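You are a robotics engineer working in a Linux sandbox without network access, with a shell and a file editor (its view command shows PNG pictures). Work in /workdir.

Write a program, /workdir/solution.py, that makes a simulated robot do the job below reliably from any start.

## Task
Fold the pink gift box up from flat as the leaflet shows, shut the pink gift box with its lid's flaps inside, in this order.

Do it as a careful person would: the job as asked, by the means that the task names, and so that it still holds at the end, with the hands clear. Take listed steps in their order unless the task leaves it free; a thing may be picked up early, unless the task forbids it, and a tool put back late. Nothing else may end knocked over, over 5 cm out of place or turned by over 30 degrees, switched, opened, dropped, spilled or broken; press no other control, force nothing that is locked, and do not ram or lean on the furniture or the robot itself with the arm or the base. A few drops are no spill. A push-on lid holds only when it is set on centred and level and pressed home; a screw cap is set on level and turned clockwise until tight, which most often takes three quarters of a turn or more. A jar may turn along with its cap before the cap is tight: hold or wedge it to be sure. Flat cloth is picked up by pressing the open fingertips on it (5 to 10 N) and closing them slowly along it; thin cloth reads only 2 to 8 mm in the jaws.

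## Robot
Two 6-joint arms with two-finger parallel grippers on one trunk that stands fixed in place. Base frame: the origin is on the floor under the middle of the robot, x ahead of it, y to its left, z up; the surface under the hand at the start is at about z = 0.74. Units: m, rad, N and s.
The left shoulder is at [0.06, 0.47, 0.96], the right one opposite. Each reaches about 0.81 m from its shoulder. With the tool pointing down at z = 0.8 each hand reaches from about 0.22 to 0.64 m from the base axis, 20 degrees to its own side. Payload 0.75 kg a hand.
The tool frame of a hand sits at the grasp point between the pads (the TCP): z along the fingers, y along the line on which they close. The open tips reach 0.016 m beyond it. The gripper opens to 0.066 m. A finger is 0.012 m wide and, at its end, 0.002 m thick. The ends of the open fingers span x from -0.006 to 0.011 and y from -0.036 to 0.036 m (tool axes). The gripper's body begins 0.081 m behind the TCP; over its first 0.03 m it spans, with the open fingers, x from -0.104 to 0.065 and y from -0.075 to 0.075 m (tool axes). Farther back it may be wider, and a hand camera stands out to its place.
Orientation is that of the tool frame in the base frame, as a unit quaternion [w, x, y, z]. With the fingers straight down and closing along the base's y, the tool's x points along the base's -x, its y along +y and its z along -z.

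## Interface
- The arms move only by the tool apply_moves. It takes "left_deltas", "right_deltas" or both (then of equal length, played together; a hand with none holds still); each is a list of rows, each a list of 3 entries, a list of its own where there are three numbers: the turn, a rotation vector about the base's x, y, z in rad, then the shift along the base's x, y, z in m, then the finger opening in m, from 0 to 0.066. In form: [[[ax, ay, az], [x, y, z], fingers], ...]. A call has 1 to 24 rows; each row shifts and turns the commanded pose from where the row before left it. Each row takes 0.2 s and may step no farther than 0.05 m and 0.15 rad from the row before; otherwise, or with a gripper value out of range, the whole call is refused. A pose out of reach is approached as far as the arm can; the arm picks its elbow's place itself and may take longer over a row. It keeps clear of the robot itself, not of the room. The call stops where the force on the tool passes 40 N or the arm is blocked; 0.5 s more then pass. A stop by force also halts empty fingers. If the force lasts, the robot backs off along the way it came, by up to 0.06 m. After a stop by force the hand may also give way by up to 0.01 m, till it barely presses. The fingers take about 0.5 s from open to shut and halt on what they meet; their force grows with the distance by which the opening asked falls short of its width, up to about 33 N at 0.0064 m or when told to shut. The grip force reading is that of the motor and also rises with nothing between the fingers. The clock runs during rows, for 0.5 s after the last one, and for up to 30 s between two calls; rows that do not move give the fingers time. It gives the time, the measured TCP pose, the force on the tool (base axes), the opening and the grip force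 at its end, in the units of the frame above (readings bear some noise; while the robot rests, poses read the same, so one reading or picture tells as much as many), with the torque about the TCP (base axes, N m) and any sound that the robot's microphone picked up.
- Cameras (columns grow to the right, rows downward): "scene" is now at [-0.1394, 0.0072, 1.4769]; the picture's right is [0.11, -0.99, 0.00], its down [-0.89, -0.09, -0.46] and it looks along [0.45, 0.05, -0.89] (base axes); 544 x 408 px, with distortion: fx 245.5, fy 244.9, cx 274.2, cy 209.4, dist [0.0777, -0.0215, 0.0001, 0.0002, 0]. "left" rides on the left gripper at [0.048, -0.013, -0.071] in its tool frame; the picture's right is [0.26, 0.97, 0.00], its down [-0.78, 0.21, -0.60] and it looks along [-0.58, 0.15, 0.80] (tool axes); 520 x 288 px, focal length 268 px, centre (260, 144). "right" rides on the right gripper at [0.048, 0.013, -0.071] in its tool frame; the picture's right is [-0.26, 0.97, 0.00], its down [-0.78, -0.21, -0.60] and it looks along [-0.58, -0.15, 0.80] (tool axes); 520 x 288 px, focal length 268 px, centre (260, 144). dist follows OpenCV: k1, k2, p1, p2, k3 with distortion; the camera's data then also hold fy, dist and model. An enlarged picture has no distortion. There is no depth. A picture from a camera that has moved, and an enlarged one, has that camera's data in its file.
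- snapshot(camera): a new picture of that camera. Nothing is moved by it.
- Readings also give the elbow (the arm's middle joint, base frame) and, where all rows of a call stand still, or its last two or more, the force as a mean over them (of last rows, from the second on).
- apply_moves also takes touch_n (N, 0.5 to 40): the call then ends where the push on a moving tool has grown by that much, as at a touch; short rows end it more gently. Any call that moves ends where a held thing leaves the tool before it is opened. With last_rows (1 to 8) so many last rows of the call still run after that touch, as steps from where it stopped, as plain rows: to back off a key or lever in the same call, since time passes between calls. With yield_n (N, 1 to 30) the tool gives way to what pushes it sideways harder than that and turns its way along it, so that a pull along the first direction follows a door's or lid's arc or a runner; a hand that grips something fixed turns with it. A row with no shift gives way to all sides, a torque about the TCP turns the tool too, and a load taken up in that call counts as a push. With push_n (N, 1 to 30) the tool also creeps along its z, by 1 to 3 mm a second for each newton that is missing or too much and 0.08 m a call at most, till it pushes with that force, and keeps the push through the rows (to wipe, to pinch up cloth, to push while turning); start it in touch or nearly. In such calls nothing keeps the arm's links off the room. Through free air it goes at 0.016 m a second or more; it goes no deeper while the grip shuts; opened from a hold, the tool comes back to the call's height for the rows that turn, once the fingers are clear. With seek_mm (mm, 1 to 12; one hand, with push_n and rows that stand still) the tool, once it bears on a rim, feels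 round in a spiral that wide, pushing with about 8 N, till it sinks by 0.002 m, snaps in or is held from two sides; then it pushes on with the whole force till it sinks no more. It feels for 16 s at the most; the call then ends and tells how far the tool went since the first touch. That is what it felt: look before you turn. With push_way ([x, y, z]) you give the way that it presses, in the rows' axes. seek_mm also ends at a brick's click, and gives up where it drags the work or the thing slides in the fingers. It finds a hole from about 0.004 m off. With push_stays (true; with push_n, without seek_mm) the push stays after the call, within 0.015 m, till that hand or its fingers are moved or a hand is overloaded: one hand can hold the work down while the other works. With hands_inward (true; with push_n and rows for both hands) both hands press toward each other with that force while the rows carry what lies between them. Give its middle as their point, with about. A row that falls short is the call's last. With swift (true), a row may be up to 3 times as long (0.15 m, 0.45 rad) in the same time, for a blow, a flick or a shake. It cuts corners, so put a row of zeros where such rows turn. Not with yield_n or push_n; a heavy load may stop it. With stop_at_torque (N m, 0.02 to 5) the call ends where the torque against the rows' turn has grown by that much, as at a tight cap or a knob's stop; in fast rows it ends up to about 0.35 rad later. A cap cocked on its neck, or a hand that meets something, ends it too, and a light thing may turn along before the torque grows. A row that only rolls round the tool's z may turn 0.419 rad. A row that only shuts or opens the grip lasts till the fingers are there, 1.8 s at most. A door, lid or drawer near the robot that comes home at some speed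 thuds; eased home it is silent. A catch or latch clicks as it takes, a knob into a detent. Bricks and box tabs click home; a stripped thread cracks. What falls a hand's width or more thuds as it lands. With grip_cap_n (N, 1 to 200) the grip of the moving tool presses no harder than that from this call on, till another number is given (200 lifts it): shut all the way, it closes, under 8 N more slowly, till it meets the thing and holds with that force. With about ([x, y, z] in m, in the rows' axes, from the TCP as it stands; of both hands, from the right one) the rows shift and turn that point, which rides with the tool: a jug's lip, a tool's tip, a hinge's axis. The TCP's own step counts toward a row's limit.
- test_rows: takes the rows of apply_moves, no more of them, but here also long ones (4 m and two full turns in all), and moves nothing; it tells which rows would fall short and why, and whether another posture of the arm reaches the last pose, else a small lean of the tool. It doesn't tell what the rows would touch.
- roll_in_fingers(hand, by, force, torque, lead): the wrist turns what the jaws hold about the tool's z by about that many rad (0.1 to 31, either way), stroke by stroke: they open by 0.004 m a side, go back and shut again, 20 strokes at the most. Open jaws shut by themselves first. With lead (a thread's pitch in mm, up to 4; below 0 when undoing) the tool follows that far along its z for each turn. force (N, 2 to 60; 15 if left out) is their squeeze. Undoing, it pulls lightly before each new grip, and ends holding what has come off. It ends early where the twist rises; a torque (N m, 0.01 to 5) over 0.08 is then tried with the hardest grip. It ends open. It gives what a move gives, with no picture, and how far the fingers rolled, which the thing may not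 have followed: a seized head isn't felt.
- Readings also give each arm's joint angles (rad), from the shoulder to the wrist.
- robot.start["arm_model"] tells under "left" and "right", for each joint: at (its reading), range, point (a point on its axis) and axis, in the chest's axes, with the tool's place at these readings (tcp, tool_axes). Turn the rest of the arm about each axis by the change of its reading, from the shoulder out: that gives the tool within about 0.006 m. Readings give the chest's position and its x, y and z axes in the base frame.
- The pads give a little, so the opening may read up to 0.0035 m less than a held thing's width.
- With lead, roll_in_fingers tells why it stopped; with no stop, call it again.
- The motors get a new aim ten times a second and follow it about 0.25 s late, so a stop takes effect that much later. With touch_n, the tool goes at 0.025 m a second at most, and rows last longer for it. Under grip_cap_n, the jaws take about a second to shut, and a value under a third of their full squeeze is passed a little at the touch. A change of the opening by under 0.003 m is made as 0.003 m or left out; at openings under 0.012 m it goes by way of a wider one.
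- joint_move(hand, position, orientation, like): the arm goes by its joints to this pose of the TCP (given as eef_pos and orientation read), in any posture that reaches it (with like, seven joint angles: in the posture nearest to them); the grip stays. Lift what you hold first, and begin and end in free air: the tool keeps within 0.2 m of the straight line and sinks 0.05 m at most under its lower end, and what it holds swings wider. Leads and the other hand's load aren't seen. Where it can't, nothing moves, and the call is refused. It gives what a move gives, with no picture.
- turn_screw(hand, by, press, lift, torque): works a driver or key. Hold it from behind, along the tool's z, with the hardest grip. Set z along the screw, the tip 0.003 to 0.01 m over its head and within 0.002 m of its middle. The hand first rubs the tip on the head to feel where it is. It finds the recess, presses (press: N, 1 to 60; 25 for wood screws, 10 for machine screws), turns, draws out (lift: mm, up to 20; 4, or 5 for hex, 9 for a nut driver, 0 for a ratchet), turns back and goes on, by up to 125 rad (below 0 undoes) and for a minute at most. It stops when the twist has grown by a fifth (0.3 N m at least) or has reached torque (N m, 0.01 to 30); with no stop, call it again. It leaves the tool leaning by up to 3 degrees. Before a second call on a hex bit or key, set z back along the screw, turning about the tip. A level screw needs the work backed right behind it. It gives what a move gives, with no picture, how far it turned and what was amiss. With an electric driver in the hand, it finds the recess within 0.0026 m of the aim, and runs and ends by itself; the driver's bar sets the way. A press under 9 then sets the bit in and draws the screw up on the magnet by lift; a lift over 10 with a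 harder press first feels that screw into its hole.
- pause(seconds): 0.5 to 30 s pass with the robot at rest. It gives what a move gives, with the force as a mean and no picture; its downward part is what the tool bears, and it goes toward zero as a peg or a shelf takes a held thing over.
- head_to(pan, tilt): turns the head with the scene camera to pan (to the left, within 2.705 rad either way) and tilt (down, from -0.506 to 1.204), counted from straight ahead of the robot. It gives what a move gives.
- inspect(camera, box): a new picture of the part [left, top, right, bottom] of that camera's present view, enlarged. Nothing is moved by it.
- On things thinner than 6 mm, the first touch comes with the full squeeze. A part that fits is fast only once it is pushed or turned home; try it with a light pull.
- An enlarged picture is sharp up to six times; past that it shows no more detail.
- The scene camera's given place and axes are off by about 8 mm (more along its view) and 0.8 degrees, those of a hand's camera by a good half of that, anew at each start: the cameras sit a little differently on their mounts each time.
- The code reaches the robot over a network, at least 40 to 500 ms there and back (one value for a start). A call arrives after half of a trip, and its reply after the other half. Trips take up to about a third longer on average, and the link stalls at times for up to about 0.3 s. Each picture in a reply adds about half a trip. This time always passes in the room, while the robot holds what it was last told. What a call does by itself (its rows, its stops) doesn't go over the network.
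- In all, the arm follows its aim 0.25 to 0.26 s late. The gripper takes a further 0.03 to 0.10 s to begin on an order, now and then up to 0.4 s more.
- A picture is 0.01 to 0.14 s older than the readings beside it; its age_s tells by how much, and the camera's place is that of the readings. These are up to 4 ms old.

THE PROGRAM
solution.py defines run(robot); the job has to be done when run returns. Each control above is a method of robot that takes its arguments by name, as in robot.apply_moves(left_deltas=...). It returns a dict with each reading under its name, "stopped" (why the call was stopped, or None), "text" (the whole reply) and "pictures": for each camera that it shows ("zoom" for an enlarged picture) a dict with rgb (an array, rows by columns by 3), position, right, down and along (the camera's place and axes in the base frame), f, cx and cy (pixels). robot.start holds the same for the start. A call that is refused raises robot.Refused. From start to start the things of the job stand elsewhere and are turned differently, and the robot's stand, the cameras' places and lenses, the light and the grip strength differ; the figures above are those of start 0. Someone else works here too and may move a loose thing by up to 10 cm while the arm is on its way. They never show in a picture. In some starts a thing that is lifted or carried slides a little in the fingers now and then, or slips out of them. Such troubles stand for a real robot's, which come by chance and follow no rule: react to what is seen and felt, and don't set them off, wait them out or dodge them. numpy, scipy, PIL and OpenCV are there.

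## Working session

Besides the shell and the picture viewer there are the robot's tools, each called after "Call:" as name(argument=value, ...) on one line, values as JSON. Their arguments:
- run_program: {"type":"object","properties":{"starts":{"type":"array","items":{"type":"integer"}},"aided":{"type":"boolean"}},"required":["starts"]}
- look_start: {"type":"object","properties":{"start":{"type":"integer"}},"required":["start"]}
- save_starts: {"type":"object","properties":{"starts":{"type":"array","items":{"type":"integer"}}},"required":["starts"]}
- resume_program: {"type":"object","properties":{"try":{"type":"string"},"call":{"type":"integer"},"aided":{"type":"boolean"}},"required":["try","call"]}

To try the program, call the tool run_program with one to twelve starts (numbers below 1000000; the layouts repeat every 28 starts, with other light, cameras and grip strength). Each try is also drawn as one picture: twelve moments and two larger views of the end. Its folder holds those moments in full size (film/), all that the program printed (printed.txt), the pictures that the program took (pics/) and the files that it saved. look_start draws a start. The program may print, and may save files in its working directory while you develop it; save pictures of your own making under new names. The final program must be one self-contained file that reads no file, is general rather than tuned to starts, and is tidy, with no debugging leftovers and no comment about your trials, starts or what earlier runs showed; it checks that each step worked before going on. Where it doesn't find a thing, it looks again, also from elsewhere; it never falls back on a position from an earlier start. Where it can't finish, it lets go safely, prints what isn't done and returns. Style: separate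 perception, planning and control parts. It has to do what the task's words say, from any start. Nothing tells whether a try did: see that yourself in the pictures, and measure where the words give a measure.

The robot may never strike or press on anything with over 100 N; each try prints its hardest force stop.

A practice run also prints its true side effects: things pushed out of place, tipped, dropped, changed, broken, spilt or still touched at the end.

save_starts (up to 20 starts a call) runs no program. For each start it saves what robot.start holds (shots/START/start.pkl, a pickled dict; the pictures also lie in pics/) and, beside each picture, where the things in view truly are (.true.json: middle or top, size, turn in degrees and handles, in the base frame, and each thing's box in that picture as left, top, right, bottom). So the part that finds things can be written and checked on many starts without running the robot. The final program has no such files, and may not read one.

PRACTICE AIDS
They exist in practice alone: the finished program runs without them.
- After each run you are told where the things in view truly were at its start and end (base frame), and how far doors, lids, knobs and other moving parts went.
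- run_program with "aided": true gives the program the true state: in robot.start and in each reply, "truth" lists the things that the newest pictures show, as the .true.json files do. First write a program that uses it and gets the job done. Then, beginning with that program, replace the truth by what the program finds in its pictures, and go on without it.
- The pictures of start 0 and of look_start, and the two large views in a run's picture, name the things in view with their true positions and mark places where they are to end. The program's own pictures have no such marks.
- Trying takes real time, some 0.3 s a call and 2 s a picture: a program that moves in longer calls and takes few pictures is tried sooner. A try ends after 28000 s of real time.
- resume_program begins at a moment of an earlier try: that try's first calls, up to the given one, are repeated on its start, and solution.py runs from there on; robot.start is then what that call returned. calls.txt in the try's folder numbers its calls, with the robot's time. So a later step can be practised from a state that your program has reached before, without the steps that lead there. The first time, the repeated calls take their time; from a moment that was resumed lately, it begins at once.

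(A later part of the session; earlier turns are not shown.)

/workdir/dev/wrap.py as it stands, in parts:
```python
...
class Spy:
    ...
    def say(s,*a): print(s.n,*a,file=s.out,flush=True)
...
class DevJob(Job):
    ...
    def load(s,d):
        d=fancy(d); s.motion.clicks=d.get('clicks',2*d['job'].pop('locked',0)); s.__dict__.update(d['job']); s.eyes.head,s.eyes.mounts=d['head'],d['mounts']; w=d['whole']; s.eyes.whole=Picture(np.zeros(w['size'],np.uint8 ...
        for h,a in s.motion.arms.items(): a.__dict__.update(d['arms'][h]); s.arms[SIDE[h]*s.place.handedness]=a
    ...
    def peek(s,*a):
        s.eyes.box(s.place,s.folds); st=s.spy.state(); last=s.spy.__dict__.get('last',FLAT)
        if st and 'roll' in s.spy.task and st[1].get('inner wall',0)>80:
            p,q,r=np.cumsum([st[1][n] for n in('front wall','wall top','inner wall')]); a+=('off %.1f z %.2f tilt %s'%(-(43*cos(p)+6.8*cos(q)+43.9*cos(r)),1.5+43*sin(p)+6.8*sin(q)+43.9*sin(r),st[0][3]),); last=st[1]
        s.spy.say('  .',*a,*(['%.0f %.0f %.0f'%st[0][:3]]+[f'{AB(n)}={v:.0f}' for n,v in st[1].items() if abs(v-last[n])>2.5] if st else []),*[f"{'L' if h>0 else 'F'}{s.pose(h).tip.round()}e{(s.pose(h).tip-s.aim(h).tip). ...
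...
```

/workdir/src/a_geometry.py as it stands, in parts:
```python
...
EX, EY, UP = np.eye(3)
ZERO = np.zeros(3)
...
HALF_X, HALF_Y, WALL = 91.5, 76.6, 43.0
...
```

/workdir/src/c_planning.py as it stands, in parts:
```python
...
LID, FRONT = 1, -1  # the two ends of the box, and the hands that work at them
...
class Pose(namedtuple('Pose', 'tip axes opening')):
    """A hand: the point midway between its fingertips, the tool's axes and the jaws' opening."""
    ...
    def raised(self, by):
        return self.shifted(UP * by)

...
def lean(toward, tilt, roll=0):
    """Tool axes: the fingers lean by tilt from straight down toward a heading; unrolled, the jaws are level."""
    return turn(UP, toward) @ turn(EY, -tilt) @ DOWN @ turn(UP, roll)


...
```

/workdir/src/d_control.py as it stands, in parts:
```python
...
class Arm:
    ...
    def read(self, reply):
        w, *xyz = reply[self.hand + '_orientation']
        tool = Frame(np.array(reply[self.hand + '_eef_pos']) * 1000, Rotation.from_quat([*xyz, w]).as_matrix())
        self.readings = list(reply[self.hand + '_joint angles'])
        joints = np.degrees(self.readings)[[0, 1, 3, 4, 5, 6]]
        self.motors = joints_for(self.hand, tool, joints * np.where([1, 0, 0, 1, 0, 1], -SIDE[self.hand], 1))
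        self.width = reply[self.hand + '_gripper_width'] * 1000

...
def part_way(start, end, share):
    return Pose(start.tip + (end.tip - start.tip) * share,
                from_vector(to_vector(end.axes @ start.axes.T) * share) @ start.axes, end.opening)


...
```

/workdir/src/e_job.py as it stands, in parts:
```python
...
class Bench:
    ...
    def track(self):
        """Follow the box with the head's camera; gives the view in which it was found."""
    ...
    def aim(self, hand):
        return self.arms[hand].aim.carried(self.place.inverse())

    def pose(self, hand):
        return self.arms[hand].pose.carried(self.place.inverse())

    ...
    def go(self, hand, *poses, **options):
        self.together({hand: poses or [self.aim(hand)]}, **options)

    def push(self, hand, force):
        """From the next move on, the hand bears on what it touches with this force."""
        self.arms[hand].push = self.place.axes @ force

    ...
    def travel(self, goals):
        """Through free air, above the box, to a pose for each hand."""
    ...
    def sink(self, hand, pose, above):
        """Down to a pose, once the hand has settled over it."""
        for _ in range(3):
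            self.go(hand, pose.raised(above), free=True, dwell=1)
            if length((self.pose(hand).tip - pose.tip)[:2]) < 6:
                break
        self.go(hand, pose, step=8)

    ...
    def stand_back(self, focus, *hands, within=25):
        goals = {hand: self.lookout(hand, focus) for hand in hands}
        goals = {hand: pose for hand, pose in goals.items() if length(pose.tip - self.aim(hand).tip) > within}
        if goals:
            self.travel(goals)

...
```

Call:
run_program(starts=[28,58,73,60,63,66,69,75], aided=true)

```text
start 28: the program ran to its end; ended at 1193 s after 604 calls; force stops 1, the hardest at 40 N; side effects: none; picture: runs/088_start28/film.png
truly, at the start (base frame, m): pink gift box middle [0.471, 0.002, 0.741], turned -1.0 degrees; pink gift box left front ear middle [0.356, -0.096, 0.741], turned to -0.0 degrees (shut 90.0, open 0.0); pink gift box inner wall middle [0.468, -0.146, 0.741], turned to 0.0 degrees (shut 90.0, open 0.0); pink gift box wall top middle [0.468, -0.122, 0.741], turned to -0.0 degrees (shut 90.0, open 0.0); pink gift box front wall middle [0.469, -0.097, 0.741], turned to -0.0 degrees (shut 90.0, open 0.0); pink gift box left back ear middle [0.36, 0.102, 0.741], turned to 0.0 degrees (shut 90.0, open 0.0); pink gift box left lid wing middle [0.372, 0.198, 0.741], turned to 0.0 degrees (shut 90.0, open 0.0); pink gift box left side middle [0.358, 0.004, 0.741], turned to 0.0 degrees (shut 90.0, open 0.0); pink gift box lid middle [0.475, 0.193, 0.741], turned to 0.0 degrees (shut 90.0, open 0.0); pink gift box back wall middle [0.473, 0.1, 0.741], turned to -0.0 degrees (shut 90.0, open 0.0); pink gift box right front ear middle [0.582, -0.101, 0.741], turned to -0.0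 degrees (shut 90.0, open 0.0); pink gift box lid flap middle [0.477, 0.281, 0.741], turned to 0.0 degrees (shut 90.0, open 0.0); pink gift box right side middle [0.584, -0.001, 0.741], turned to 0.0 degrees (shut 90.0, open 0.0); pink gift box right lid wing middle [0.579, 0.193, 0.741], turned to 0.0 degrees (shut 90.0, open 0.0); pink gift box right back ear middle [0.586, 0.097, 0.741], turned to 0.0 degrees (shut 90.0, open 0.0); leaflet middle [0.743, -0.09, 0.873], turned -89.0 degrees
truly, at the end (base frame, m): pink gift box middle [0.416, 0.013, 0.741], turned 0.0 degrees; pink gift box wall top middle [0.415, -0.06, 0.784], turned to 91.0 degrees (shut 90.0, open 0.0); pink gift box front wall middle [0.415, -0.064, 0.763], turned to 89.3 degrees (shut 90.0, open 0.0); pink gift box inner wall middle [0.415, -0.056, 0.763], turned to 88.1 degrees (shut 90.0, open 0.0); pink gift box lid flap middle [0.415, -0.052, 0.765], turned to 85.9 degrees (shut 90.0, open 0.0); pink gift box back wall middle [0.416, 0.091, 0.763], turned to 87.2 degrees (shut 90.0, open 0.0); pink gift box left back ear middle [0.349, 0.087, 0.763], turned to 89.3 degrees (shut 90.0, open 0.0); pink gift box lid middle [0.416, 0.02, 0.783], turned to 93.6 degrees (shut 90.0, open 0.0); pink gift box left lid wing middle [0.331, 0.018, 0.767], turned to 98.2 degrees (shut 90.0, open 0.0); pink gift box left side middle [0.324, 0.014, 0.763], turned to 89.2 degrees (shut 90.0, open 0.0); pink gift box right lid wing middle [0.5, 0.017, 0.767], turned to 98.4 degrees (shut 90.0, open 0.0); pink gift box right side middle [0.507, 0.013, 0.763], turned to 89.2 degrees (shut 90.0, open 0.0); blue vent cap middle [0.495, 0.56, 0.748], turned -90.0 degrees; leaflet middle [0.743, -0.09, 0.873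], turned -89.0 degrees; refill bottle middle [0.585, 0.56, 0.767], turned -90.0 degrees
truly, parts that move: pink gift box left front ear turns from 90 (shut) to 0 (open) degrees: -0 at the start, -0.2 to 153.7 on the way, 89.5 at the end; pink gift box inner wall turns from 90 (shut) to 0 (open) degrees: 0 at the start, 0 to 110.5 on the way, 88.1 at the end; pink gift box wall top turns from 90 (shut) to 0 (open) degrees: -0 at the start, -0.2 to 98.4 on the way, 91 at the end; pink gift box front wall turns from 90 (shut) to 0 (open) degrees: -0 at the start, -1.4 to 91.1 on the way, 89.3 at the end; pink gift box left back ear turns from 90 (shut) to 0 (open) degrees: 0 at the start, -0.1 to 149.8 on the way, 89.3 at the end; pink gift box left lid wing turns from 90 (shut) to 0 (open) degrees: 0 at the start, -1.5 to 172 on the way, 98.2 at the end; pink gift box left side turns from 90 (shut) to 0 (open) degrees: 0 at the start, 0 to 134.2 on the way, 89.2 at the end; pink gift box lid turns from 90 (shut) to 0 (open) degrees: 0 at the start, -1.8 to 93.6 on the way, 93.6 at the end
While raising the sides: the box has moved.
While raising the far side: the box has moved.
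While turning in the near back ear: the box has moved.
While raising the front wall: the box has moved.
While rolling the front wall in: a move was stopped in row 3 (left hand): the force on the tool passed its limit at 40 N.

start 58: the program ran to its end; ended at 1230 s after 627 calls; force stops 0; side effects: none; picture: runs/088_start58/film.png
truly, at the start (base frame, m): pink gift box middle [0.483, -0.078, 0.741], turned -177.0 degrees; pink gift box right back ear middle [0.375, -0.182, 0.741], turned to 0.0 degrees (shut 90.0, open 0.0); pink gift box right front ear middle [0.364, 0.016, 0.741], turned to -0.0 degrees (shut 90.0, open 0.0); pink gift box right lid wing middle [0.39, -0.278, 0.741], turned to 0.0 degrees (shut 90.0, open 0.0); pink gift box right side middle [0.37, -0.084, 0.741], turned to 0.0 degrees (shut 90.0, open 0.0); pink gift box back wall middle [0.488, -0.176, 0.741], turned to -0.0 degrees (shut 90.0, open 0.0); pink gift box inner wall middle [0.475, 0.069, 0.741], turned to 0.0 degrees (shut 90.0, open 0.0); pink gift box wall top middle [0.476, 0.045, 0.741], turned to -0.0 degrees (shut 90.0, open 0.0); pink gift box lid middle [0.493, -0.269, 0.741], turned to 0.0 degrees (shut 90.0, open 0.0); pink gift box front wall middle [0.477, 0.02, 0.741], turned to -0.0 degrees (shut 90.0, open 0.0); pink gift box lid flap middle [0.498, -0.358, 0.741], turned to 0.0 degrees (shut 90.0, open 0.0); pink gift box left back ear middle [0.601, -0.17, 0.741], turned to 0.0 degrees (shut 90.0, open 0.0); pink gift box left lid wing middle [0.596, -0.267, 0.741], turned to 0.0 degrees (shut 90.0, open 0.0); pink gift box left front ear middle [0.59, 0.028, 0.741], turned to -0.0 degrees (shut 90.0, open 0.0); pink gift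 box left side middle [0.596, -0.072, 0.741], turned to 0.0 degrees (shut 90.0, open 0.0); leaflet middle [0.725, -0.051, 0.873], turned -85.0 degrees
truly, at the end (base frame, m): pink gift box middle [0.419, -0.01, 0.741], turned 180.0 degrees; pink gift box wall top middle [0.42, 0.063, 0.785], turned to 89.8 degrees (shut 90.0, open 0.0); pink gift box right front ear middle [0.355, 0.064, 0.763], turned to 89.5 degrees (shut 90.0, open 0.0); pink gift box front wall middle [0.42, 0.067, 0.763], turned to 89.3 degrees (shut 90.0, open 0.0); pink gift box inner wall middle [0.42, 0.059, 0.763], turned to 89.3 degrees (shut 90.0, open 0.0); pink gift box lid flap middle [0.42, 0.055, 0.765], turned to 85.6 degrees (shut 90.0, open 0.0); pink gift box back wall middle [0.419, -0.088, 0.763], turned to 87.2 degrees (shut 90.0, open 0.0); pink gift box right back ear middle [0.351, -0.083, 0.763], turned to 89.3 degrees (shut 90.0, open 0.0); pink gift box lid middle [0.419, -0.017, 0.783], turned to 93.9 degrees (shut 90.0, open 0.0); pink gift box right side middle [0.328, -0.01, 0.763], turned to 89.3 degrees (shut 90.0, open 0.0); pink gift box right lid wing middle [0.335, -0.014, 0.767], turned to 98.3 degrees (shut 90.0, open 0.0); pink gift box left lid wing middle [0.504, -0.015, 0.767], turned to 98.1 degrees (shut 90.0, open 0.0); pink gift box left side middle [0.511, -0.011, 0.763], turned to 89.3 degrees (shut 90.0, open 0.0); blue vent cap middle [0.495, 0.51, 0.748], turned -90.0 degrees; leaflet middle [0.725, -0.051, 0.873], turned -85.0 degrees; refill bottle middle [0.585, 0.51, 0.767], turned -90.0 degrees
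truly, parts that move: pink gift box right back ear turns from 90 (shut) to 0 (open) degrees: 0 at the start, -0.1 to 152.6 on the way, 89.3 at the end; pink gift box right front ear turns from 90 (shut) to 0 (open) degrees: -0 at the start, -0.1 to 154.5 on the way, 89.5 at the end; pink gift box right lid wing turns from 90 (shut) to 0 (open) degrees: 0 at the start, -1.5 to 172 on the way, 98.3 at the end; pink gift box right side turns from 90 (shut) to 0 (open) degrees: 0 at the start, 0 to 134.2 on the way, 89.3 at the end; pink gift box back wall turns from 90 (shut) to 0 (open) degrees: -0 at the start, -3.5 to 90.6 on the way, 87.2 at the end; pink gift box inner wall turns from 90 (shut) to 0 (open) degrees: 0 at the start, 0 to 110.3 on the way, 89.3 at the end; pink gift box wall top turns from 90 (shut) to 0 (open) degrees: -0 at the start, -0.2 to 98.7 on the way, 89.8 at the end; pink gift box lid turns from 90 (shut) to 0 (open) degrees: 0 at the start, -1.7 to 93.9 on the way, 93.9 at the end
While raising the sides: the box has moved.
While raising the far side: the box has moved.
While raising the far side: the box has moved.
While rolling the front wall in: the box has moved.

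start 73: the program ran to its end; ended at 1181 s after 618 calls; force stops 1, the hardest at 40 N; side effects: none; picture: runs/088_start73/film.png
truly, at the start (base frame, m): pink gift box middle [0.453, 0.046, 0.741], turned -170.0 degrees; pink gift box right back ear middle [0.359, -0.07, 0.741], turned to 0.0 degrees (shut 90.0, open 0.0); pink gift box right lid wing middle [0.386, -0.163, 0.741], turned to 0.0 degrees (shut 90.0, open 0.0); pink gift box right front ear middle [0.324, 0.125, 0.741], turned to 0.0 degrees (shut 90.0, open 0.0); pink gift box right side middle [0.342, 0.026, 0.741], turned to 0.0 degrees (shut 90.0, open 0.0); pink gift box lid middle [0.487, -0.142, 0.741], turned to 0.0 degrees (shut 90.0, open 0.0); pink gift box back wall middle [0.471, -0.05, 0.741], turned to -0.0 degrees (shut 90.0, open 0.0); pink gift box inner wall middle [0.427, 0.192, 0.741], turned to -0.0 degrees (shut 90.0, open 0.0); pink gift box wall top middle [0.431, 0.168, 0.741], turned to -0.0 degrees (shut 90.0, open 0.0); pink gift box front wall middle [0.436, 0.143, 0.741], turned to -0.0 degrees (shut 90.0, open 0.0); pink gift box lid flap middle [0.503, -0.229, 0.741], turned to 0.0 degrees (shut 90.0, open 0.0); pink gift box left lid wing middle [0.589, -0.126, 0.741], turned to 0.0 degrees (shut 90.0, open 0.0); pink gift box left back ear middle [0.581, -0.03, 0.741], turned to 0.0 degrees (shut 90.0, open 0.0); pink gift box left front ear middle [0.546, 0.165, 0.741], turned to -0.0 degrees (shut 90.0, open 0.0); pink gift box left side middle [0.564, 0.066, 0.741], turned to 0.0 degrees (shut 90.0, open 0.0)
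truly, at the end (base frame, m): pink gift box middle [0.416, -0.016, 0.741], turned -178.0 degrees; pink gift box wall top middle [0.414, 0.058, 0.785], turned to 90.4 degrees (shut 90.0, open 0.0); pink gift box front wall middle [0.414, 0.061, 0.763], turned to 89.3 degrees (shut 90.0, open 0.0); pink gift box inner wall middle [0.414, 0.054, 0.763], turned to 88.7 degrees (shut 90.0, open 0.0); pink gift box right front ear middle [0.349, 0.056, 0.763], turned to 89.5 degrees (shut 90.0, open 0.0); pink gift box lid flap middle [0.414, 0.05, 0.765], turned to 85.6 degrees (shut 90.0, open 0.0); pink gift box back wall middle [0.418, -0.093, 0.763], turned to 87.2 degrees (shut 90.0, open 0.0); pink gift box right back ear middle [0.351, -0.091, 0.763], turned to 89.3 degrees (shut 90.0, open 0.0); pink gift box lid middle [0.416, -0.023, 0.783], turned to 93.9 degrees (shut 90.0, open 0.0); pink gift box right lid wing middle [0.332, -0.022, 0.767], turned to 97.9 degrees (shut 90.0, open 0.0); pink gift box right side middle [0.324, -0.018, 0.763], turned to 89.3 degrees (shut 90.0, open 0.0); pink gift box left lid wing middle [0.501, -0.018, 0.767], turned to 98.0 degrees (shut 90.0, open 0.0); pink gift box left side middle [0.508, -0.013, 0.763], turned to 89.3 degrees (shut 90.0, open 0.0); leaflet middle [0.712, 0.114, 0.873], turned -93.0 degrees; blue vent cap middle [0.495, 0.56, 0.748], turned -90.0 degrees
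truly, parts that move: pink gift box right back ear turns from 90 (shut) to 0 (open) degrees: 0 at the start, 0 to 148.6 on the way, 89.3 at the end; pink gift box right lid wing turns from 90 (shut) to 0 (open) degrees: 0 at the start, -1.4 to 172 on the way, 97.9 at the end; pink gift box right front ear turns from 90 (shut) to 0 (open) degrees: 0 at the start, -0.3 to 151.5 on the way, 89.5 at the end; pink gift box right side turns from 90 (shut) to 0 (open) degrees: 0 at the start, 0 to 133.7 on the way, 89.3 at the end; pink gift box lid turns from 90 (shut) to 0 (open) degrees: 0 at the start, -1.8 to 93.9 on the way, 93.9 at the end; pink gift box back wall turns from 90 (shut) to 0 (open) degrees: -0 at the start, -2.1 to 90.6 on the way, 87.2 at the end; pink gift box inner wall turns from 90 (shut) to 0 (open) degrees: -0 at the start, -0 to 115.2 on the way, 88.7 at the end; pink gift box wall top turns from 90 (shut) to 0 (open) degrees: -0 at the start, -0.3 to 98.4 on the way, 90.4 at the end
While rolling the front wall in: a move was stopped in row 3 (right hand): the force on the tool passed its limit at 40 N.
While raising the wings: the box has moved.
While raising the far wing: the box has moved.
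While setting the near wing: the box has moved.
While setting the far wing: the box has moved.

start 60: the program ran to its end; ended at 1266 s after 591 calls; force stops 0; side effects: none; picture: runs/088_start60/film.png
truly, at the start (base frame, m): pink gift box middle [0.491, -0.042, 0.741], turned 4.0 degrees; pink gift box inner wall middle [0.501, -0.189, 0.741], turned to 0.0 degrees (shut 90.0, open 0.0); pink gift box wall top middle [0.5, -0.165, 0.741], turned to -0.0 degrees (shut 90.0, open 0.0); pink gift box front wall middle [0.498, -0.14, 0.741], turned to -0.0 degrees (shut 90.0, open 0.0); pink gift box left front ear middle [0.385, -0.15, 0.741], turned to -0.0 degrees (shut 90.0, open 0.0); pink gift box left back ear middle [0.371, 0.048, 0.741], turned to 0.0 degrees (shut 90.0, open 0.0); pink gift box left lid wing middle [0.374, 0.145, 0.741], turned to 0.0 degrees (shut 90.0, open 0.0); pink gift box right front ear middle [0.611, -0.134, 0.741], turned to -0.0 degrees (shut 90.0, open 0.0); pink gift box left side middle [0.378, -0.05, 0.741], turned to 0.0 degrees (shut 90.0, open 0.0); pink gift box back wall middle [0.484, 0.056, 0.741], turned to -0.0 degrees (shut 90.0, open 0.0); pink gift box lid middle [0.477, 0.149, 0.741], turned to 0.0 degrees (shut 90.0, open 0.0); pink gift box lid flap middle [0.471, 0.237, 0.741], turned to 0.0 degrees (shut 90.0, open 0.0); pink gift box right side middle [0.604, -0.034, 0.741], turned to 0.0 degrees (shut 90.0, open 0.0); pink gift box right lid wing middle [0.58, 0.159, 0.741], turned to 0.0 degrees (shut 90.0, open 0.0); pink gift box right back ear middle [0.597, 0.064, 0.741], turned to 0.0 degrees (shut 90.0, open 0.0); leaflet middle [0.747, 0.009, 0.873], turned -90.0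 degrees
truly, at the end (base frame, m): pink gift box middle [0.414, 0.009, 0.741], turned 0.0 degrees; pink gift box wall top middle [0.415, -0.065, 0.784], turned to 92.2 degrees (shut 90.0, open 0.0); pink gift box front wall middle [0.415, -0.068, 0.763], turned to 89.3 degrees (shut 90.0, open 0.0); pink gift box inner wall middle [0.415, -0.061, 0.763], turned to 86.8 degrees (shut 90.0, open 0.0); pink gift box lid flap middle [0.415, -0.057, 0.764], turned to 85.4 degrees (shut 90.0, open 0.0); pink gift box back wall middle [0.414, 0.086, 0.763], turned to 87.2 degrees (shut 90.0, open 0.0); pink gift box left back ear middle [0.347, 0.082, 0.763], turned to 89.3 degrees (shut 90.0, open 0.0); pink gift box lid middle [0.414, 0.016, 0.783], turned to 94.1 degrees (shut 90.0, open 0.0); pink gift box left side middle [0.323, 0.008, 0.763], turned to 89.3 degrees (shut 90.0, open 0.0); pink gift box left lid wing middle [0.33, 0.013, 0.767], turned to 98.3 degrees (shut 90.0, open 0.0); pink gift box right lid wing middle [0.499, 0.014, 0.767], turned to 98.6 degrees (shut 90.0, open 0.0); pink gift box right side middle [0.506, 0.009, 0.763], turned to 89.3 degrees (shut 90.0, open 0.0); blue vent cap middle [0.495, 0.56, 0.748], turned -90.0 degrees; refill bottle middle [0.585, 0.56, 0.767], turned -90.0 degrees; leaflet middle [0.747, 0.009, 0.873], turned -90.0 degrees
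truly, parts that move: pink gift box inner wall turns from 90 (shut) to 0 (open) degrees: 0 at the start, 0 to 110.6 on the way, 86.8 at the end; pink gift box wall top turns from 90 (shut) to 0 (open) degrees: -0 at the start, -0.2 to 97.7 on the way, 92.2 at the end; pink gift box front wall turns from 90 (shut) to 0 (open) degrees: -0 at the start, -2.5 to 91.5 on the way, 89.3 at the end; pink gift box left front ear turns from 90 (shut) to 0 (open) degrees: -0 at the start, -0.1 to 153.1 on the way, 89.5 at the end; pink gift box left back ear turns from 90 (shut) to 0 (open) degrees: 0 at the start, 0 to 148.2 on the way, 89.3 at the end; pink gift box left lid wing turns from 90 (shut) to 0 (open) degrees: 0 at the start, -1.5 to 172 on the way, 98.3 at the end; pink gift box right front ear turns from 90 (shut) to 0 (open) degrees: -0 at the start, -1.4 to 149 on the way, 89.5 at the end; pink gift box left side turns from 90 (shut) to 0 (open) degrees: 0 at the start, 0 to 133.7 on the way, 89.3 at the end
While turning in the far back ear: the box has moved.
While turning in the near front ear: the box has moved.
While raising the lid's flap: the box has moved.
While raising the lid's flap: a pose is out of reach.

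start 63: the program ran to its end; ended at 1293 s after 599 calls; force stops 0; side effects: none; picture: runs/088_start63/film.png
truly, at the start (base frame, m): pink gift box middle [0.457, -0.088, 0.741], turned 1.0 degrees; pink gift box left back ear middle [0.342, 0.007, 0.741], turned to 0.0 degrees (shut 90.0, open 0.0); pink gift box inner wall middle [0.461, -0.235, 0.741], turned to 0.0 degrees (shut 90.0, open 0.0); pink gift box left lid wing middle [0.349, 0.104, 0.741], turned to 0.0 degrees (shut 90.0, open 0.0); pink gift box wall top middle [0.46, -0.211, 0.741], turned to -0.0 degrees (shut 90.0, open 0.0); pink gift box left front ear middle [0.346, -0.191, 0.741], turned to -0.0 degrees (shut 90.0, open 0.0); pink gift box front wall middle [0.459, -0.186, 0.741], turned to -0.0 degrees (shut 90.0, open 0.0); pink gift box back wall middle [0.454, 0.011, 0.741], turned to -0.0 degrees (shut 90.0, open 0.0); pink gift box lid middle [0.452, 0.104, 0.741], turned to -0.0 degrees (shut 90.0, open 0.0); pink gift box left side middle [0.344, -0.09, 0.741], turned to 0.0 degrees (shut 90.0, open 0.0); pink gift box lid flap middle [0.45, 0.192, 0.741], turned to 0.0 degrees (shut 90.0, open 0.0); pink gift box right front ear middle [0.572, -0.185, 0.741], turned to -0.0 degrees (shut 90.0, open 0.0); pink gift box right lid wing middle [0.555, 0.109, 0.741], turned to 0.0 degrees (shut 90.0, open 0.0); pink gift box right back ear middle [0.567, 0.013, 0.741], turned to 0.0 degrees (shut 90.0, open 0.0); pink gift box right side middle [0.57, -0.085, 0.741], turned to 0.0 degrees (shut 90.0, open 0.0); leaflet middle [0.738, -0.05, 0.873], turned -88.0 degrees
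truly, at the end (base frame, m): pink gift box middle [0.413, 0.011, 0.741], turned -1.0 degrees; pink gift box wall top middle [0.412, -0.062, 0.784], turned to 91.4 degrees (shut 90.0, open 0.0); pink gift box front wall middle [0.412, -0.066, 0.763], turned to 89.3 degrees (shut 90.0, open 0.0); pink gift box inner wall middle [0.412, -0.059, 0.763], turned to 87.7 degrees (shut 90.0, open 0.0); pink gift box lid flap middle [0.412, -0.054, 0.764], turned to 85.5 degrees (shut 90.0, open 0.0); pink gift box back wall middle [0.415, 0.089, 0.763], turned to 87.2 degrees (shut 90.0, open 0.0); pink gift box left back ear middle [0.347, 0.086, 0.763], turned to 89.3 degrees (shut 90.0, open 0.0); pink gift box lid middle [0.413, 0.018, 0.783], turned to 94.0 degrees (shut 90.0, open 0.0); pink gift box left lid wing middle [0.329, 0.017, 0.767], turned to 99.1 degrees (shut 90.0, open 0.0); pink gift box left side middle [0.321, 0.013, 0.763], turned to 89.3 degrees (shut 90.0, open 0.0); pink gift box right lid wing middle [0.498, 0.014, 0.767], turned to 98.8 degrees (shut 90.0, open 0.0); pink gift box right side middle [0.505, 0.009, 0.763], turned to 89.3 degrees (shut 90.0, open 0.0); blue vent cap middle [0.495, 0.51, 0.748], turned -90.0 degrees; refill bottle middle [0.585, 0.51, 0.767], turned -90.0 degrees; leaflet middle [0.738, -0.05, 0.873], turned -88.0 degrees; parts block middle [0.53, 0.61, 0.763], turned -90.0 degrees
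truly, parts that move: pink gift box left back ear turns from 90 (shut) to 0 (open) degrees: 0 at the start, 0 to 151.6 on the way, 89.3 at the end; pink gift box inner wall turns from 90 (shut) to 0 (open) degrees: 0 at the start, 0 to 110.6 on the way, 87.7 at the end; pink gift box left lid wing turns from 90 (shut) to 0 (open) degrees: 0 at the start, -1.5 to 172 on the way, 99.1 at the end; pink gift box wall top turns from 90 (shut) to 0 (open) degrees: -0 at the start, -0.2 to 98.7 on the way, 91.4 at the end; pink gift box left front ear turns from 90 (shut) to 0 (open) degrees: -0 at the start, -0.2 to 152.7 on the way, 89.5 at the end; pink gift box front wall turns from 90 (shut) to 0 (open) degrees: -0 at the start, -2.2 to 91.5 on the way, 89.3 at the end; pink gift box back wall turns from 90 (shut) to 0 (open) degrees: -0 at the start, -2.9 to 90.6 on the way, 87.2 at the end; pink gift box lid turns from 90 (shut) to 0 (open) degrees: -0 at the start, -1.7 to 94 on the way, 94 at the end
While raising the far side: the box has moved.
While raising the wings: the box has moved.

start 66: the program ran to its end; ended at 1114 s after 625 calls; force stops 1, the hardest at 40 N; side effects: none; picture: runs/088_start66/film.png
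truly, at the start (base frame, m): pink gift box middle [0.463, -0.047, 0.741], turned 21.0 degrees; pink gift box left front ear middle [0.393, -0.181, 0.741], turned to -0.0 degrees (shut 90.0, open 0.0); pink gift box left side middle [0.357, -0.087, 0.741], turned to 0.0 degrees (shut 90.0, open 0.0); pink gift box left lid wing middle [0.298, 0.098, 0.741], turned to 0.0 degrees (shut 90.0, open 0.0); pink gift box front wall middle [0.498, -0.139, 0.741], turned to -0.0 degrees (shut 90.0, open 0.0); pink gift box wall top middle [0.507, -0.162, 0.741], turned to 0.0 degrees (shut 90.0, open 0.0); pink gift box lid middle [0.396, 0.132, 0.741], turned to 0.0 degrees (shut 90.0, open 0.0); pink gift box inner wall middle [0.515, -0.185, 0.741], turned to 0.0 degrees (shut 90.0, open 0.0); pink gift box lid flap middle [0.364, 0.215, 0.741], turned to 0.0 degrees (shut 90.0, open 0.0); pink gift box left back ear middle [0.323, 0.005, 0.741], turned to 0.0 degrees (shut 90.0, open 0.0); pink gift box back wall middle [0.429, 0.045, 0.741], turned to -0.0 degrees (shut 90.0, open 0.0); pink gift box right lid wing middle [0.491, 0.171, 0.741], turned to 0.0 degrees (shut 90.0, open 0.0); pink gift box right front ear middle [0.604, -0.101, 0.741], turned to 0.0 degrees (shut 90.0, open 0.0); pink gift box right back ear middle [0.534, 0.084, 0.741], turned to 0.0 degrees (shut 90.0, open 0.0); pink gift box right side middle [0.569, -0.007, 0.741], turned to 0.0 degrees (shut 90.0, open 0.0); leaflet middle [0.744, 0.035, 0.873], turned -92.0 degrees
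truly, at the end (base frame, m): pink gift box middle [0.417, 0.009, 0.741], turned 0.0 degrees; pink gift box wall top middle [0.417, -0.065, 0.785], turned to 90.6 degrees (shut 90.0, open 0.0); pink gift box front wall middle [0.417, -0.068, 0.763], turned to 89.3 degrees (shut 90.0, open 0.0); pink gift box left front ear middle [0.352, -0.064, 0.763], turned to 89.5 degrees (shut 90.0, open 0.0); pink gift box inner wall middle [0.417, -0.061, 0.763], turned to 88.4 degrees (shut 90.0, open 0.0); pink gift box lid flap middle [0.417, -0.056, 0.764], turned to 85.7 degrees (shut 90.0, open 0.0); pink gift box back wall middle [0.418, 0.087, 0.763], turned to 87.3 degrees (shut 90.0, open 0.0); pink gift box left back ear middle [0.351, 0.083, 0.763], turned to 89.5 degrees (shut 90.0, open 0.0); pink gift box lid middle [0.417, 0.016, 0.783], turned to 93.9 degrees (shut 90.0, open 0.0); pink gift box left side middle [0.325, 0.01, 0.763], turned to 89.3 degrees (shut 90.0, open 0.0); pink gift box left lid wing middle [0.332, 0.014, 0.767], turned to 97.4 degrees (shut 90.0, open 0.0); pink gift box right lid wing middle [0.502, 0.013, 0.767], turned to 98.0 degrees (shut 90.0, open 0.0); pink gift box right side middle [0.509, 0.008, 0.763], turned to 89.3 degrees (shut 90.0, open 0.0); blue vent cap middle [0.495, 0.56, 0.748], turned -90.0 degrees; refill bottle middle [0.585, 0.56, 0.767], turned -90.0 degrees; leaflet middle [0.744, 0.035, 0.873], turned -92.0 degrees
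truly, parts that move: pink gift box left front ear turns from 90 (shut) to 0 (open) degrees: -0 at the start, -0.2 to 151.4 on the way, 89.5 at the end; pink gift box left side turns from 90 (shut) to 0 (open) degrees: 0 at the start, 0 to 133.6 on the way, 89.3 at the end; pink gift box left lid wing turns from 90 (shut) to 0 (open) degrees: 0 at the start, -1.4 to 172 on the way, 97.4 at the end; pink gift box front wall turns from 90 (shut) to 0 (open) degrees: -0 at the start, -1.7 to 91.5 on the way, 89.3 at the end; pink gift box wall top turns from 90 (shut) to 0 (open) degrees: 0 at the start, -0.2 to 97.7 on the way, 90.6 at the end; pink gift box lid turns from 90 (shut) to 0 (open) degrees: 0 at the start, -1.7 to 93.9 on the way, 93.9 at the end; pink gift box inner wall turns from 90 (shut) to 0 (open) degrees: 0 at the start, 0 to 111 on the way, 88.4 at the end; pink gift box lid flap turns from 90 (shut) to 0 (open) degrees: 0 at the start, 0 to 118.1 on the way, 85.7 at the end
While turning in the near back ear: the box has moved.
While turning in the near back ear: the box has moved.
While turning in the far front ear: the box has moved.
While turning in the far front ear: the box has moved.
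While rolling the front wall in: a move was stopped in row 3 (left hand): the force on the tool passed its limit at 40 N.

start 69: the program ran to its end; ended at 1128 s after 619 calls; force stops 1, the hardest at 40 N; side effects: none; picture: runs/088_start69/film.png
truly, at the start (base frame, m): pink gift box middle [0.454, -0.03, 0.741], turned 18.0 degrees; pink gift box left front ear middle [0.377, -0.16, 0.741], turned to -0.0 degrees (shut 90.0, open 0.0); pink gift box lid middle [0.395, 0.152, 0.741], turned to 0.0 degrees (shut 90.0, open 0.0); pink gift box lid flap middle [0.368, 0.237, 0.741], turned to 0.0 degrees (shut 90.0, open 0.0); pink gift box left lid wing middle [0.296, 0.123, 0.741], turned to 0.0 degrees (shut 90.0, open 0.0); pink gift box left side middle [0.346, -0.065, 0.741], turned to 0.0 degrees (shut 90.0, open 0.0); pink gift box wall top middle [0.491, -0.147, 0.741], turned to 0.0 degrees (shut 90.0, open 0.0); pink gift box inner wall middle [0.499, -0.17, 0.741], turned to 0.0 degrees (shut 90.0, open 0.0); pink gift box right lid wing middle [0.492, 0.187, 0.741], turned to 0.0 degrees (shut 90.0, open 0.0); pink gift box front wall middle [0.484, -0.123, 0.741], turned to -0.0 degrees (shut 90.0, open 0.0); pink gift box back wall middle [0.423, 0.064, 0.741], turned to -0.0 degrees (shut 90.0, open 0.0); pink gift box left back ear middle [0.316, 0.028, 0.741], turned to 0.0 degrees (shut 90.0, open 0.0); pink gift box right back ear middle [0.531, 0.098, 0.741], turned to 0.0 degrees (shut 90.0, open 0.0); pink gift box right front ear middle [0.592, -0.09, 0.741], turned to 0.0 degrees (shut 90.0, open 0.0); pink gift box right side middle [0.561, 0.005, 0.741], turned to 0.0 degrees (shut 90.0, open 0.0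); leaflet middle [0.745, 0.05, 0.873], turned -91.0 degrees
truly, at the end (base frame, m): pink gift box middle [0.415, 0.012, 0.741], turned 0.0 degrees; pink gift box wall top middle [0.415, -0.062, 0.784], turned to 91.3 degrees (shut 90.0, open 0.0); pink gift box front wall middle [0.415, -0.065, 0.763], turned to 89.3 degrees (shut 90.0, open 0.0); pink gift box inner wall middle [0.415, -0.058, 0.763], turned to 87.7 degrees (shut 90.0, open 0.0); pink gift box lid flap middle [0.415, -0.054, 0.765], turned to 85.9 degrees (shut 90.0, open 0.0); pink gift box back wall middle [0.416, 0.089, 0.763], turned to 87.2 degrees (shut 90.0, open 0.0); pink gift box left back ear middle [0.348, 0.085, 0.763], turned to 89.3 degrees (shut 90.0, open 0.0); pink gift box lid middle [0.415, 0.019, 0.783], turned to 93.6 degrees (shut 90.0, open 0.0); pink gift box left lid wing middle [0.33, 0.016, 0.767], turned to 97.5 degrees (shut 90.0, open 0.0); pink gift box left side middle [0.324, 0.012, 0.763], turned to 89.2 degrees (shut 90.0, open 0.0); pink gift box right lid wing middle [0.5, 0.016, 0.767], turned to 97.7 degrees (shut 90.0, open 0.0); pink gift box right side middle [0.507, 0.011, 0.763], turned to 89.2 degrees (shut 90.0, open 0.0); blue vent cap middle [0.495, 0.56, 0.748], turned -90.0 degrees; refill bottle middle [0.585, 0.56, 0.767], turned -90.0 degrees; leaflet middle [0.745, 0.05, 0.873], turned -91.0 degrees
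truly, parts that move: pink gift box left front ear turns from 90 (shut) to 0 (open) degrees: -0 at the start, -0.2 to 153.8 on the way, 89.5 at the end; pink gift box lid turns from 90 (shut) to 0 (open) degrees: 0 at the start, -1.9 to 93.6 on the way, 93.6 at the end; pink gift box lid flap turns from 90 (shut) to 0 (open) degrees: 0 at the start, 0 to 118 on the way, 85.9 at the end; pink gift box left lid wing turns from 90 (shut) to 0 (open) degrees: 0 at the start, -1.5 to 172 on the way, 97.5 at the end; pink gift box left side turns from 90 (shut) to 0 (open) degrees: 0 at the start, 0 to 133.7 on the way, 89.2 at the end; pink gift box wall top turns from 90 (shut) to 0 (open) degrees: 0 at the start, -0.2 to 98.1 on the way, 91.3 at the end; pink gift box inner wall turns from 90 (shut) to 0 (open) degrees: 0 at the start, 0 to 110.1 on the way, 87.7 at the end; pink gift box right lid wing turns from 90 (shut) to 0 (open) degrees: 0 at the start, 0 to 172 on the way, 97.7 at the end
While raising the far side: the box has moved.
While raising the far side: the box has moved.
While rolling the front wall in: a move was stopped in row 3 (left hand): the force on the tool passed its limit at 40 N.
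While raising the lid's flap: the box has moved.

start 75: the program ran to its end; ended at 1277 s after 653 calls; force stops 0; side effects: none; picture: runs/088_start75/film.png
truly, at the start (base frame, m): pink gift box middle [0.454, -0.096, 0.741], turned -11.0 degrees; pink gift box left back ear middle [0.363, 0.022, 0.741], turned to 0.0 degrees (shut 90.0, open 0.0); pink gift box inner wall middle [0.426, -0.241, 0.741], turned to -0.0 degrees (shut 90.0, open 0.0); pink gift box left lid wing middle [0.391, 0.114, 0.741], turned to 0.0 degrees (shut 90.0, open 0.0); pink gift box wall top middle [0.43, -0.217, 0.741], turned to -0.0 degrees (shut 90.0, open 0.0); pink gift box front wall middle [0.435, -0.192, 0.741], turned to -0.0 degrees (shut 90.0, open 0.0); pink gift box left side middle [0.343, -0.074, 0.741], turned to 0.0 degrees (shut 90.0, open 0.0); pink gift box left front ear middle [0.324, -0.172, 0.741], turned to 0.0 degrees (shut 90.0, open 0.0); pink gift box back wall middle [0.474, 0.0, 0.741], turned to -0.0 degrees (shut 90.0, open 0.0); pink gift box lid middle [0.492, 0.092, 0.741], turned to 0.0 degrees (shut 90.0, open 0.0); pink gift box right front ear middle [0.546, -0.216, 0.741], turned to -0.0 degrees (shut 90.0, open 0.0); pink gift box lid flap middle [0.509, 0.178, 0.741], turned to 0.0 degrees (shut 90.0, open 0.0); pink gift box right side middle [0.565, -0.118, 0.741], turned to 0.0 degrees (shut 90.0, open 0.0); pink gift box right lid wing middle [0.594, 0.074, 0.741], turned to 0.0 degrees (shut 90.0, open 0.0); pink gift box right back ear middle [0.584, -0.022, 0.741], turned to 0.0 degrees (shut 90.0, open 0.0); leaflet middle [0.736, 0.019, 0.873], turned -94.0 degrees
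truly, at the end (base frame, m): pink gift box middle [0.415, 0.01, 0.741], turned -2.0 degrees; pink gift box wall top middle [0.412, -0.063, 0.784], turned to 91.9 degrees (shut 90.0, open 0.0); pink gift box front wall middle [0.411, -0.067, 0.763], turned to 89.3 degrees (shut 90.0, open 0.0); pink gift box left front ear middle [0.347, -0.061, 0.763], turned to 89.5 degrees (shut 90.0, open 0.0); pink gift box inner wall middle [0.412, -0.06, 0.763], turned to 87.2 degrees (shut 90.0, open 0.0); pink gift box lid flap middle [0.412, -0.055, 0.765], turned to 85.8 degrees (shut 90.0, open 0.0); pink gift box left back ear middle [0.35, 0.086, 0.763], turned to 89.3 degrees (shut 90.0, open 0.0); pink gift box back wall middle [0.418, 0.088, 0.763], turned to 87.2 degrees (shut 90.0, open 0.0); pink gift box lid middle [0.415, 0.017, 0.783], turned to 93.7 degrees (shut 90.0, open 0.0); pink gift box left lid wing middle [0.33, 0.018, 0.767], turned to 98.3 degrees (shut 90.0, open 0.0); pink gift box left side middle [0.323, 0.014, 0.763], turned to 89.3 degrees (shut 90.0, open 0.0); pink gift box right lid wing middle [0.499, 0.011, 0.767], turned to 98.4 degrees (shut 90.0, open 0.0); pink gift box right side middle [0.506, 0.006, 0.763], turned to 89.3 degrees (shut 90.0, open 0.0); blue vent cap middle [0.495, 0.51, 0.748], turned -90.0 degrees; refill bottle middle [0.585, 0.51, 0.767], turned -90.0 degrees; leaflet middle [0.736, 0.019, 0.873], turned -94.0 degrees
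truly, parts that move: pink gift box left back ear turns from 90 (shut) to 0 (open) degrees: 0 at the start, -0.1 to 151.2 on the way, 89.3 at the end; pink gift box inner wall turns from 90 (shut) to 0 (open) degrees: -0 at the start, -0 to 110.5 on the way, 87.2 at the end; pink gift box left lid wing turns from 90 (shut) to 0 (open) degrees: 0 at the start, -1.5 to 172 on the way, 98.3 at the end; pink gift box wall top turns from 90 (shut) to 0 (open) degrees: -0 at the start, -0.2 to 97.9 on the way, 91.9 at the end; pink gift box front wall turns from 90 (shut) to 0 (open) degrees: -0 at the start, -2.7 to 91.5 on the way, 89.3 at the end; pink gift box left side turns from 90 (shut) to 0 (open) degrees: 0 at the start, 0 to 134 on the way, 89.3 at the end; pink gift box left front ear turns from 90 (shut) to 0 (open) degrees: 0 at the start, -0.2 to 154.5 on the way, 89.5 at the end; pink gift box back wall turns from 90 (shut) to 0 (open) degrees: -0 at the start, -3.3 to 90.6 on the way, 87.2 at the end
While raising the far side: the box has moved.
While raising the far side: the box has moved.
While turning in the near front ear: the box has moved.
While turning in the far back ear: the box has moved.
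```

```bash
cd /workdir && for s in 28 73 66 69 60; do echo "--- $s"; dev/o 88 $s | grep -B4 -A2 -E 'MISHAP a (move|pose)' | cut -c1-200; done; python3 - <<'EOF'
import pickle
L=pickle.load(open('/workdir/runs/088_start28/log.pkl','rb'))
print([e['n'] for e in L if e['r'].get('stopped') and 'force' in e['r']['stopped']])
EOF
grep -n "40 N" -B3 -A3 runs/088_start28/calls.txt | cut -c1-400 | head -20
```

```text
--- 28
306  seen 423 -36 2.2   WT=1(saw 7) FW=40
306 == rolling the front wall in t=578
350 !! heard: click, click
351 !! stopped in row 3 (left hand): the force on the tool passed its limit at 40 N 
351 MISHAP a move was stopped in row 3 (left hand): the force on the tool passed its limit at 40 N roll_front:1561/press_tabs:1581/go:1198
352   . off 6.3 z 1.80 tilt 0 413 -25 4 L[-84 -60 48]e[0 0 0]w0 F[ 7 -63 14]e[-8 9 -1]w8
362  seen 427 -29 5.0   IW=100 WT=79 NFE=90 FW=89 FFE=90 NS=89 FS=92
--- 73
260  seen 432 46 -0.3   WT=1(saw 7) FW=40
260 == rolling the front wall in t=480
318 !! heard: click, click
319 !! stopped in row 3 (right hand): the force on the tool passed its limit at 40 N 
319 MISHAP a move was stopped in row 3 (right hand): the force on the tool passed its limit at 40 N roll_front:1561/press_tabs:1581/go:1198
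320   . off 6.4 z 1.80 tilt 0 412 25 -0 L[-93 -57 47]e[0 0 0]w0 F[ 1 -61 17]e[-9 10 2]w9
330  seen 430 34 0.3   IW=99 WT=80 FW=89 NFE=90 FFE=90 NS=89 FS=89
--- 66
326  seen 425 -43 -0.3   WT=1(saw 7) FW=40
326 == rolling the front wall in t=540
371 !! heard: click, click
372 !! stopped in row 3 (left hand): the force on the tool passed its limit at 40 N 
372 MISHAP a move was stopped in row 3 (left hand): the force on the tool passed its limit at 40 N roll_front:1561/press_tabs:1581/go:1198
373   . off 6.3 z 1.74 tilt 0 420 -31 0 L[-89 -60 48]e[0 0 0]w0 F[ -0 -63 16]e[-9 10 1]w9
383  seen 437 -40 0.9   NFE=90 IW=99(saw 103) WT=80(saw 75) FW=89 NS=89 FFE=90 FS=90
--- 69
300  seen 426 -45 0.3   WT=1(saw 7) FW=41
300 == rolling the front wall in t=518
348 !! heard: click, click
349 !! stopped in row 3 (left hand): the force on the tool passed its limit at 40 N 
349 MISHAP a move was stopped in row 3 (left hand): the force on the tool passed its limit at 40 N roll_front:1561/press_tabs:1581/go:1198
350   . off 6.3 z 1.63 tilt 0 418 -32 2 L[-90 -59 48]e[0 0 0]w0 F[ -0 -61 15]e[-10 12 -1]w9
360  seen 436 -44 1.6   NFE=90 IW=98(saw 103) WT=81(saw 75) FW=89 NS=89 FFE=90 FS=92
--- 60
444   . 390 -155 1 F[-57 108 88]e[-5 -3 -5]w50
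448  seen 390 -155 1.3   IW=98(saw 90) WT=81(saw 89)
448 == raising the lid's flap t=947
459 SHOVE [-21.7  93.8   0. ] 12
459 MISHAP a pose is out of reach fold_flap:1611/take:1389/hold_down:1241
460   . 357 -87 0
467  seen 357 -87 0.3   IW=98(saw 90) WT=81(saw 89)
[351]
```

```bash
cd /workdir && python3 - <<'EOF'
import pickle,glob,re,numpy as np
np.set_printoptions(precision=0,suppress=True,linewidth=200)
for d in sorted(glob.glob('runs/08[78]_start*')):
    L=pickle.load(open(d+'/log.pkl','rb')); out=open(d+'/out.txt').read()
    n=[int(x) for x in re.findall(r'(\d+) !! heard: click',out)][-1]
    M=[e for e in L if 'left_eef_pos' in e['r'] and e['name']=='apply_moves']
    i=[k for k,e in enumerate(M) if e['n']==n][0]
    h='left' if M[i]['r']['left_eef_pos'][0]<M[i]['r']['right_eef_pos'][0] else 'right'
    r=M[i]['r']; q=M[i+1]['r']
    print(d[5:],'STOP' if q['stopped'] else '    ','F',np.array(r[h+'_wrist_force']),'q',np.degrees(r[h+'_joint angles'])[[0,1,3,4,5,6]],'dq',(np.degrees(q[h+'_joint angles'])-np.degrees(r[h+'_joint angles']))[[0,1,3,4,5,6]].round(1).tolist(),'dt %.1f'%(q['t']-r['t']))
EOF
sed -n 349,353p runs/088_start28/calls.txt | cut -c1-900
```

```text
087_start29      F [-0.  1. 14.] q [ 75.  57.  61. -54.  42.  -6.] dq [-0.2, -6.3, -0.5, 4.6, 4.2, -7.1] dt 1.5
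087_start32 STOP F [  4. -10.  14.] q [ 73.  55.  63. -52.  44.  -7.] dq [0.1, -0.5, -0.6, 4.5, 3.5, -6.7] dt 2.6
087_start33 STOP F [  4. -12.  14.] q [ 74.  57.  60. -54.  49.  -6.] dq [-0.1, -2.0, -0.4, 4.7, 4.0, -7.2] dt 2.6
087_start34 STOP F [  4. -11.  14.] q [ 73.  56.  60. -48.  45.  -7.] dq [0.0, -0.3, -1.1, 4.1, 3.6, -6.0] dt 2.2
087_start35      F [ 2. -9. 17.] q [ 74.  56.  62. -51.  45.  -5.] dq [-0.1, -6.1, -1.2, 4.7, 4.3, -7.0] dt 2.6
087_start36      F [-1. -1.  3.] q [ 72.  53.  62. -45.  47.  -5.] dq [0.2, 1.7, -0.1, -1.8, -1.5, 2.5] dt 1.2
087_start38      F [ 1. -1. 21.] q [ 74.  56.  61. -52.  43.  -8.] dq [-0.3, -6.0, -1.4, 5.3, 4.1, -7.8] dt 1.6
087_start39      F [  2. -10.  14.] q [ 75.  56.  61. -50.  46.  -4.] dq [-0.1, -6.4, -0.5, 4.5, 4.3, -7.0] dt 1.5
087_start40      F [  4. -13.  13.] q [ 72.  57.  60. -50.  47. -10.] dq [-0.3, -5.2, 0.6, 3.1, 2.2, -5.0] dt 2.0
087_start41 STOP F [-0.  1. 15.] q [ 74.  57.  60. -52.  44.  -6.] dq [-0.1, -0.5, -0.8, 4.1, 3.2, -6.0] dt 2.5
087_start42 STOP F [ 2. -7. 23.] q [ 76.  54.  65. -57.  43.  -6.] dq [-0.1, -0.3, -1.4, 4.5, 2.7, -7.3] dt 1.6
087_start44 STOP F [  4. -11.  14.] q [ 75.  58.  58. -52.  45.  -9.] dq [-0.1, -0.7, 0.0, 3.4, 2.5, -5.1] dt 2.2
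088_start28 STOP F [ 4. -5. 21.] q [ 73.  57.  60. -50.  48.  -6.] dq [0.9, -0.6, 0.5, 1.7, 3.4, -1.8] dt 1.6
088_start58      F [ 3.  5. 19.] q [ 75.  56.  63. -54.  44.  -5.] dq [3.5, -5.1, 2.8, 1.4, 2.9, -0.5] dt 1.7
088_start60      F [ 3. -8. 11.] q [ 73.  57.  59. -49.  47.  -9.] dq [3.3, -5.0, 2.7, 0.8, 3.0, 0.6] dt 1.5
088_start63      F [-2. 14.  2.] q [ 77.  50.  67. -50.  48.  -5.] dq [-3.0, 3.2, -3.9, 0.5, -1.0, -2.2] dt 1.3
088_start66 STOP F [ 2. -6. 13.] q [ 74.  55.  63. -54.  43.  -6.] dq [0.9, -1.7, 2.8, 0.6, 1.8, -0.6] dt 1.5
088_start69 STOP F [-0.  5. 26.] q [ 74.  56.  61. -52.  45.  -6.] dq [1.1, -1.4, 2.4, 0.4, 2.3, 0.3] dt 1.5
088_start73 STOP F [ 2.  9. 15.] q [ 76.  54.  66. -57.  40.  -4.] dq [1.3, -1.8, 2.9, 0.7, 2.9, -0.3] dt 1.7
088_start75      F [ 2. -5. 16.] q [ 76.  59.  56. -53.  48.  -6.] dq [2.7, -4.6, 2.2, 1.4, 2.8, -0.4] dt 1.4
349 671.2 s apply_moves
350 672.7 s apply_moves
351 674.3 s apply_moves
352 674.5 s inspect
353 676.0 s apply_moves
```

```bash
cd /workdir && cat > dev/lift.py <<'EOF'

def press_tabs(self):
    aside = Pose(np.array([-105, 40, 100]), lean(-25, 45, 90), 0.0)
    beside = aside._replace(tip=np.array([-105, 6 - HALF_Y, 82]))
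    self.stand_back(0, LID); self.track(); self.travel({LID: aside}); self.travel({LID: beside})
    def show(tag):
        r=[e for e in self.spy.log if 'left_eef_pos' in e['r']][-1]['r']; a=self.arms[LID]; h=a.hand; o=self.arms[FRONT].hand
        self.spy.say(tag,'L',self.pose(LID).tip,'cmd-q',a.command-a.motors,'F',np.array(r[h+'_wrist_force']),'M',np.array(r[h+'_moment'])*10,'| F',self.pose(FRONT).tip,np.array(r[o+'_wrist_force']))
    for variant in ('fast','slow','fast','fast'):
        self.sink(LID, aside._replace(tip=np.array([-77, 6 - HALF_Y, WALL + 7])), 15); show('sunk')
        for force in (13, 20):
            self.push(LID, -UP * force); self.go(LID, dwell=3); show('press')
        self.push(LID, ZERO)
        try:
            if variant=='slow':
                self.go(LID,dwell=1); show('zero'); p=self.aim(LID)
                for z in (4,8,12,16): self.go(LID,p.raised(z),dwell=1); show('up')
                for k in (0.3,0.6,1): self.go(LID,part_way(p.raised(16),beside,k),dwell=1); show('back')
            else:
                real=self.spy.robot.apply_moves
                def spy_rows(**k):
                    self.spy.say('rows',*[(n[0],[(np.degrees(r[0]).round(1).tolist(),(np.array(r[1])*1000).round().tolist()) for r in v]) for n,v in k.items()]); r=real(**k)
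                    if r['stopped']: self.spy.say(r['text'][:500].replace('\n',' / '))
                    return r
                self.spy.robot.apply_moves=spy_rows
                try: self.go(LID, self.pose(LID).raised(16), beside, free=True)
                finally: self.spy.robot.apply_moves=real
                show('lifted')
        except Mishap as m:
            show('STOP'); self.peek(); self.go(LID, self.pose(LID).raised(10), step=3); show('after'); self.go(LID,beside,step=5,free=True); show('after')
    raise Stop
DevJob.press_tabs=press_tabs
EOF
dev/mk x=lift.py until=1 from=88:28:306
```

```text
(no output)
```

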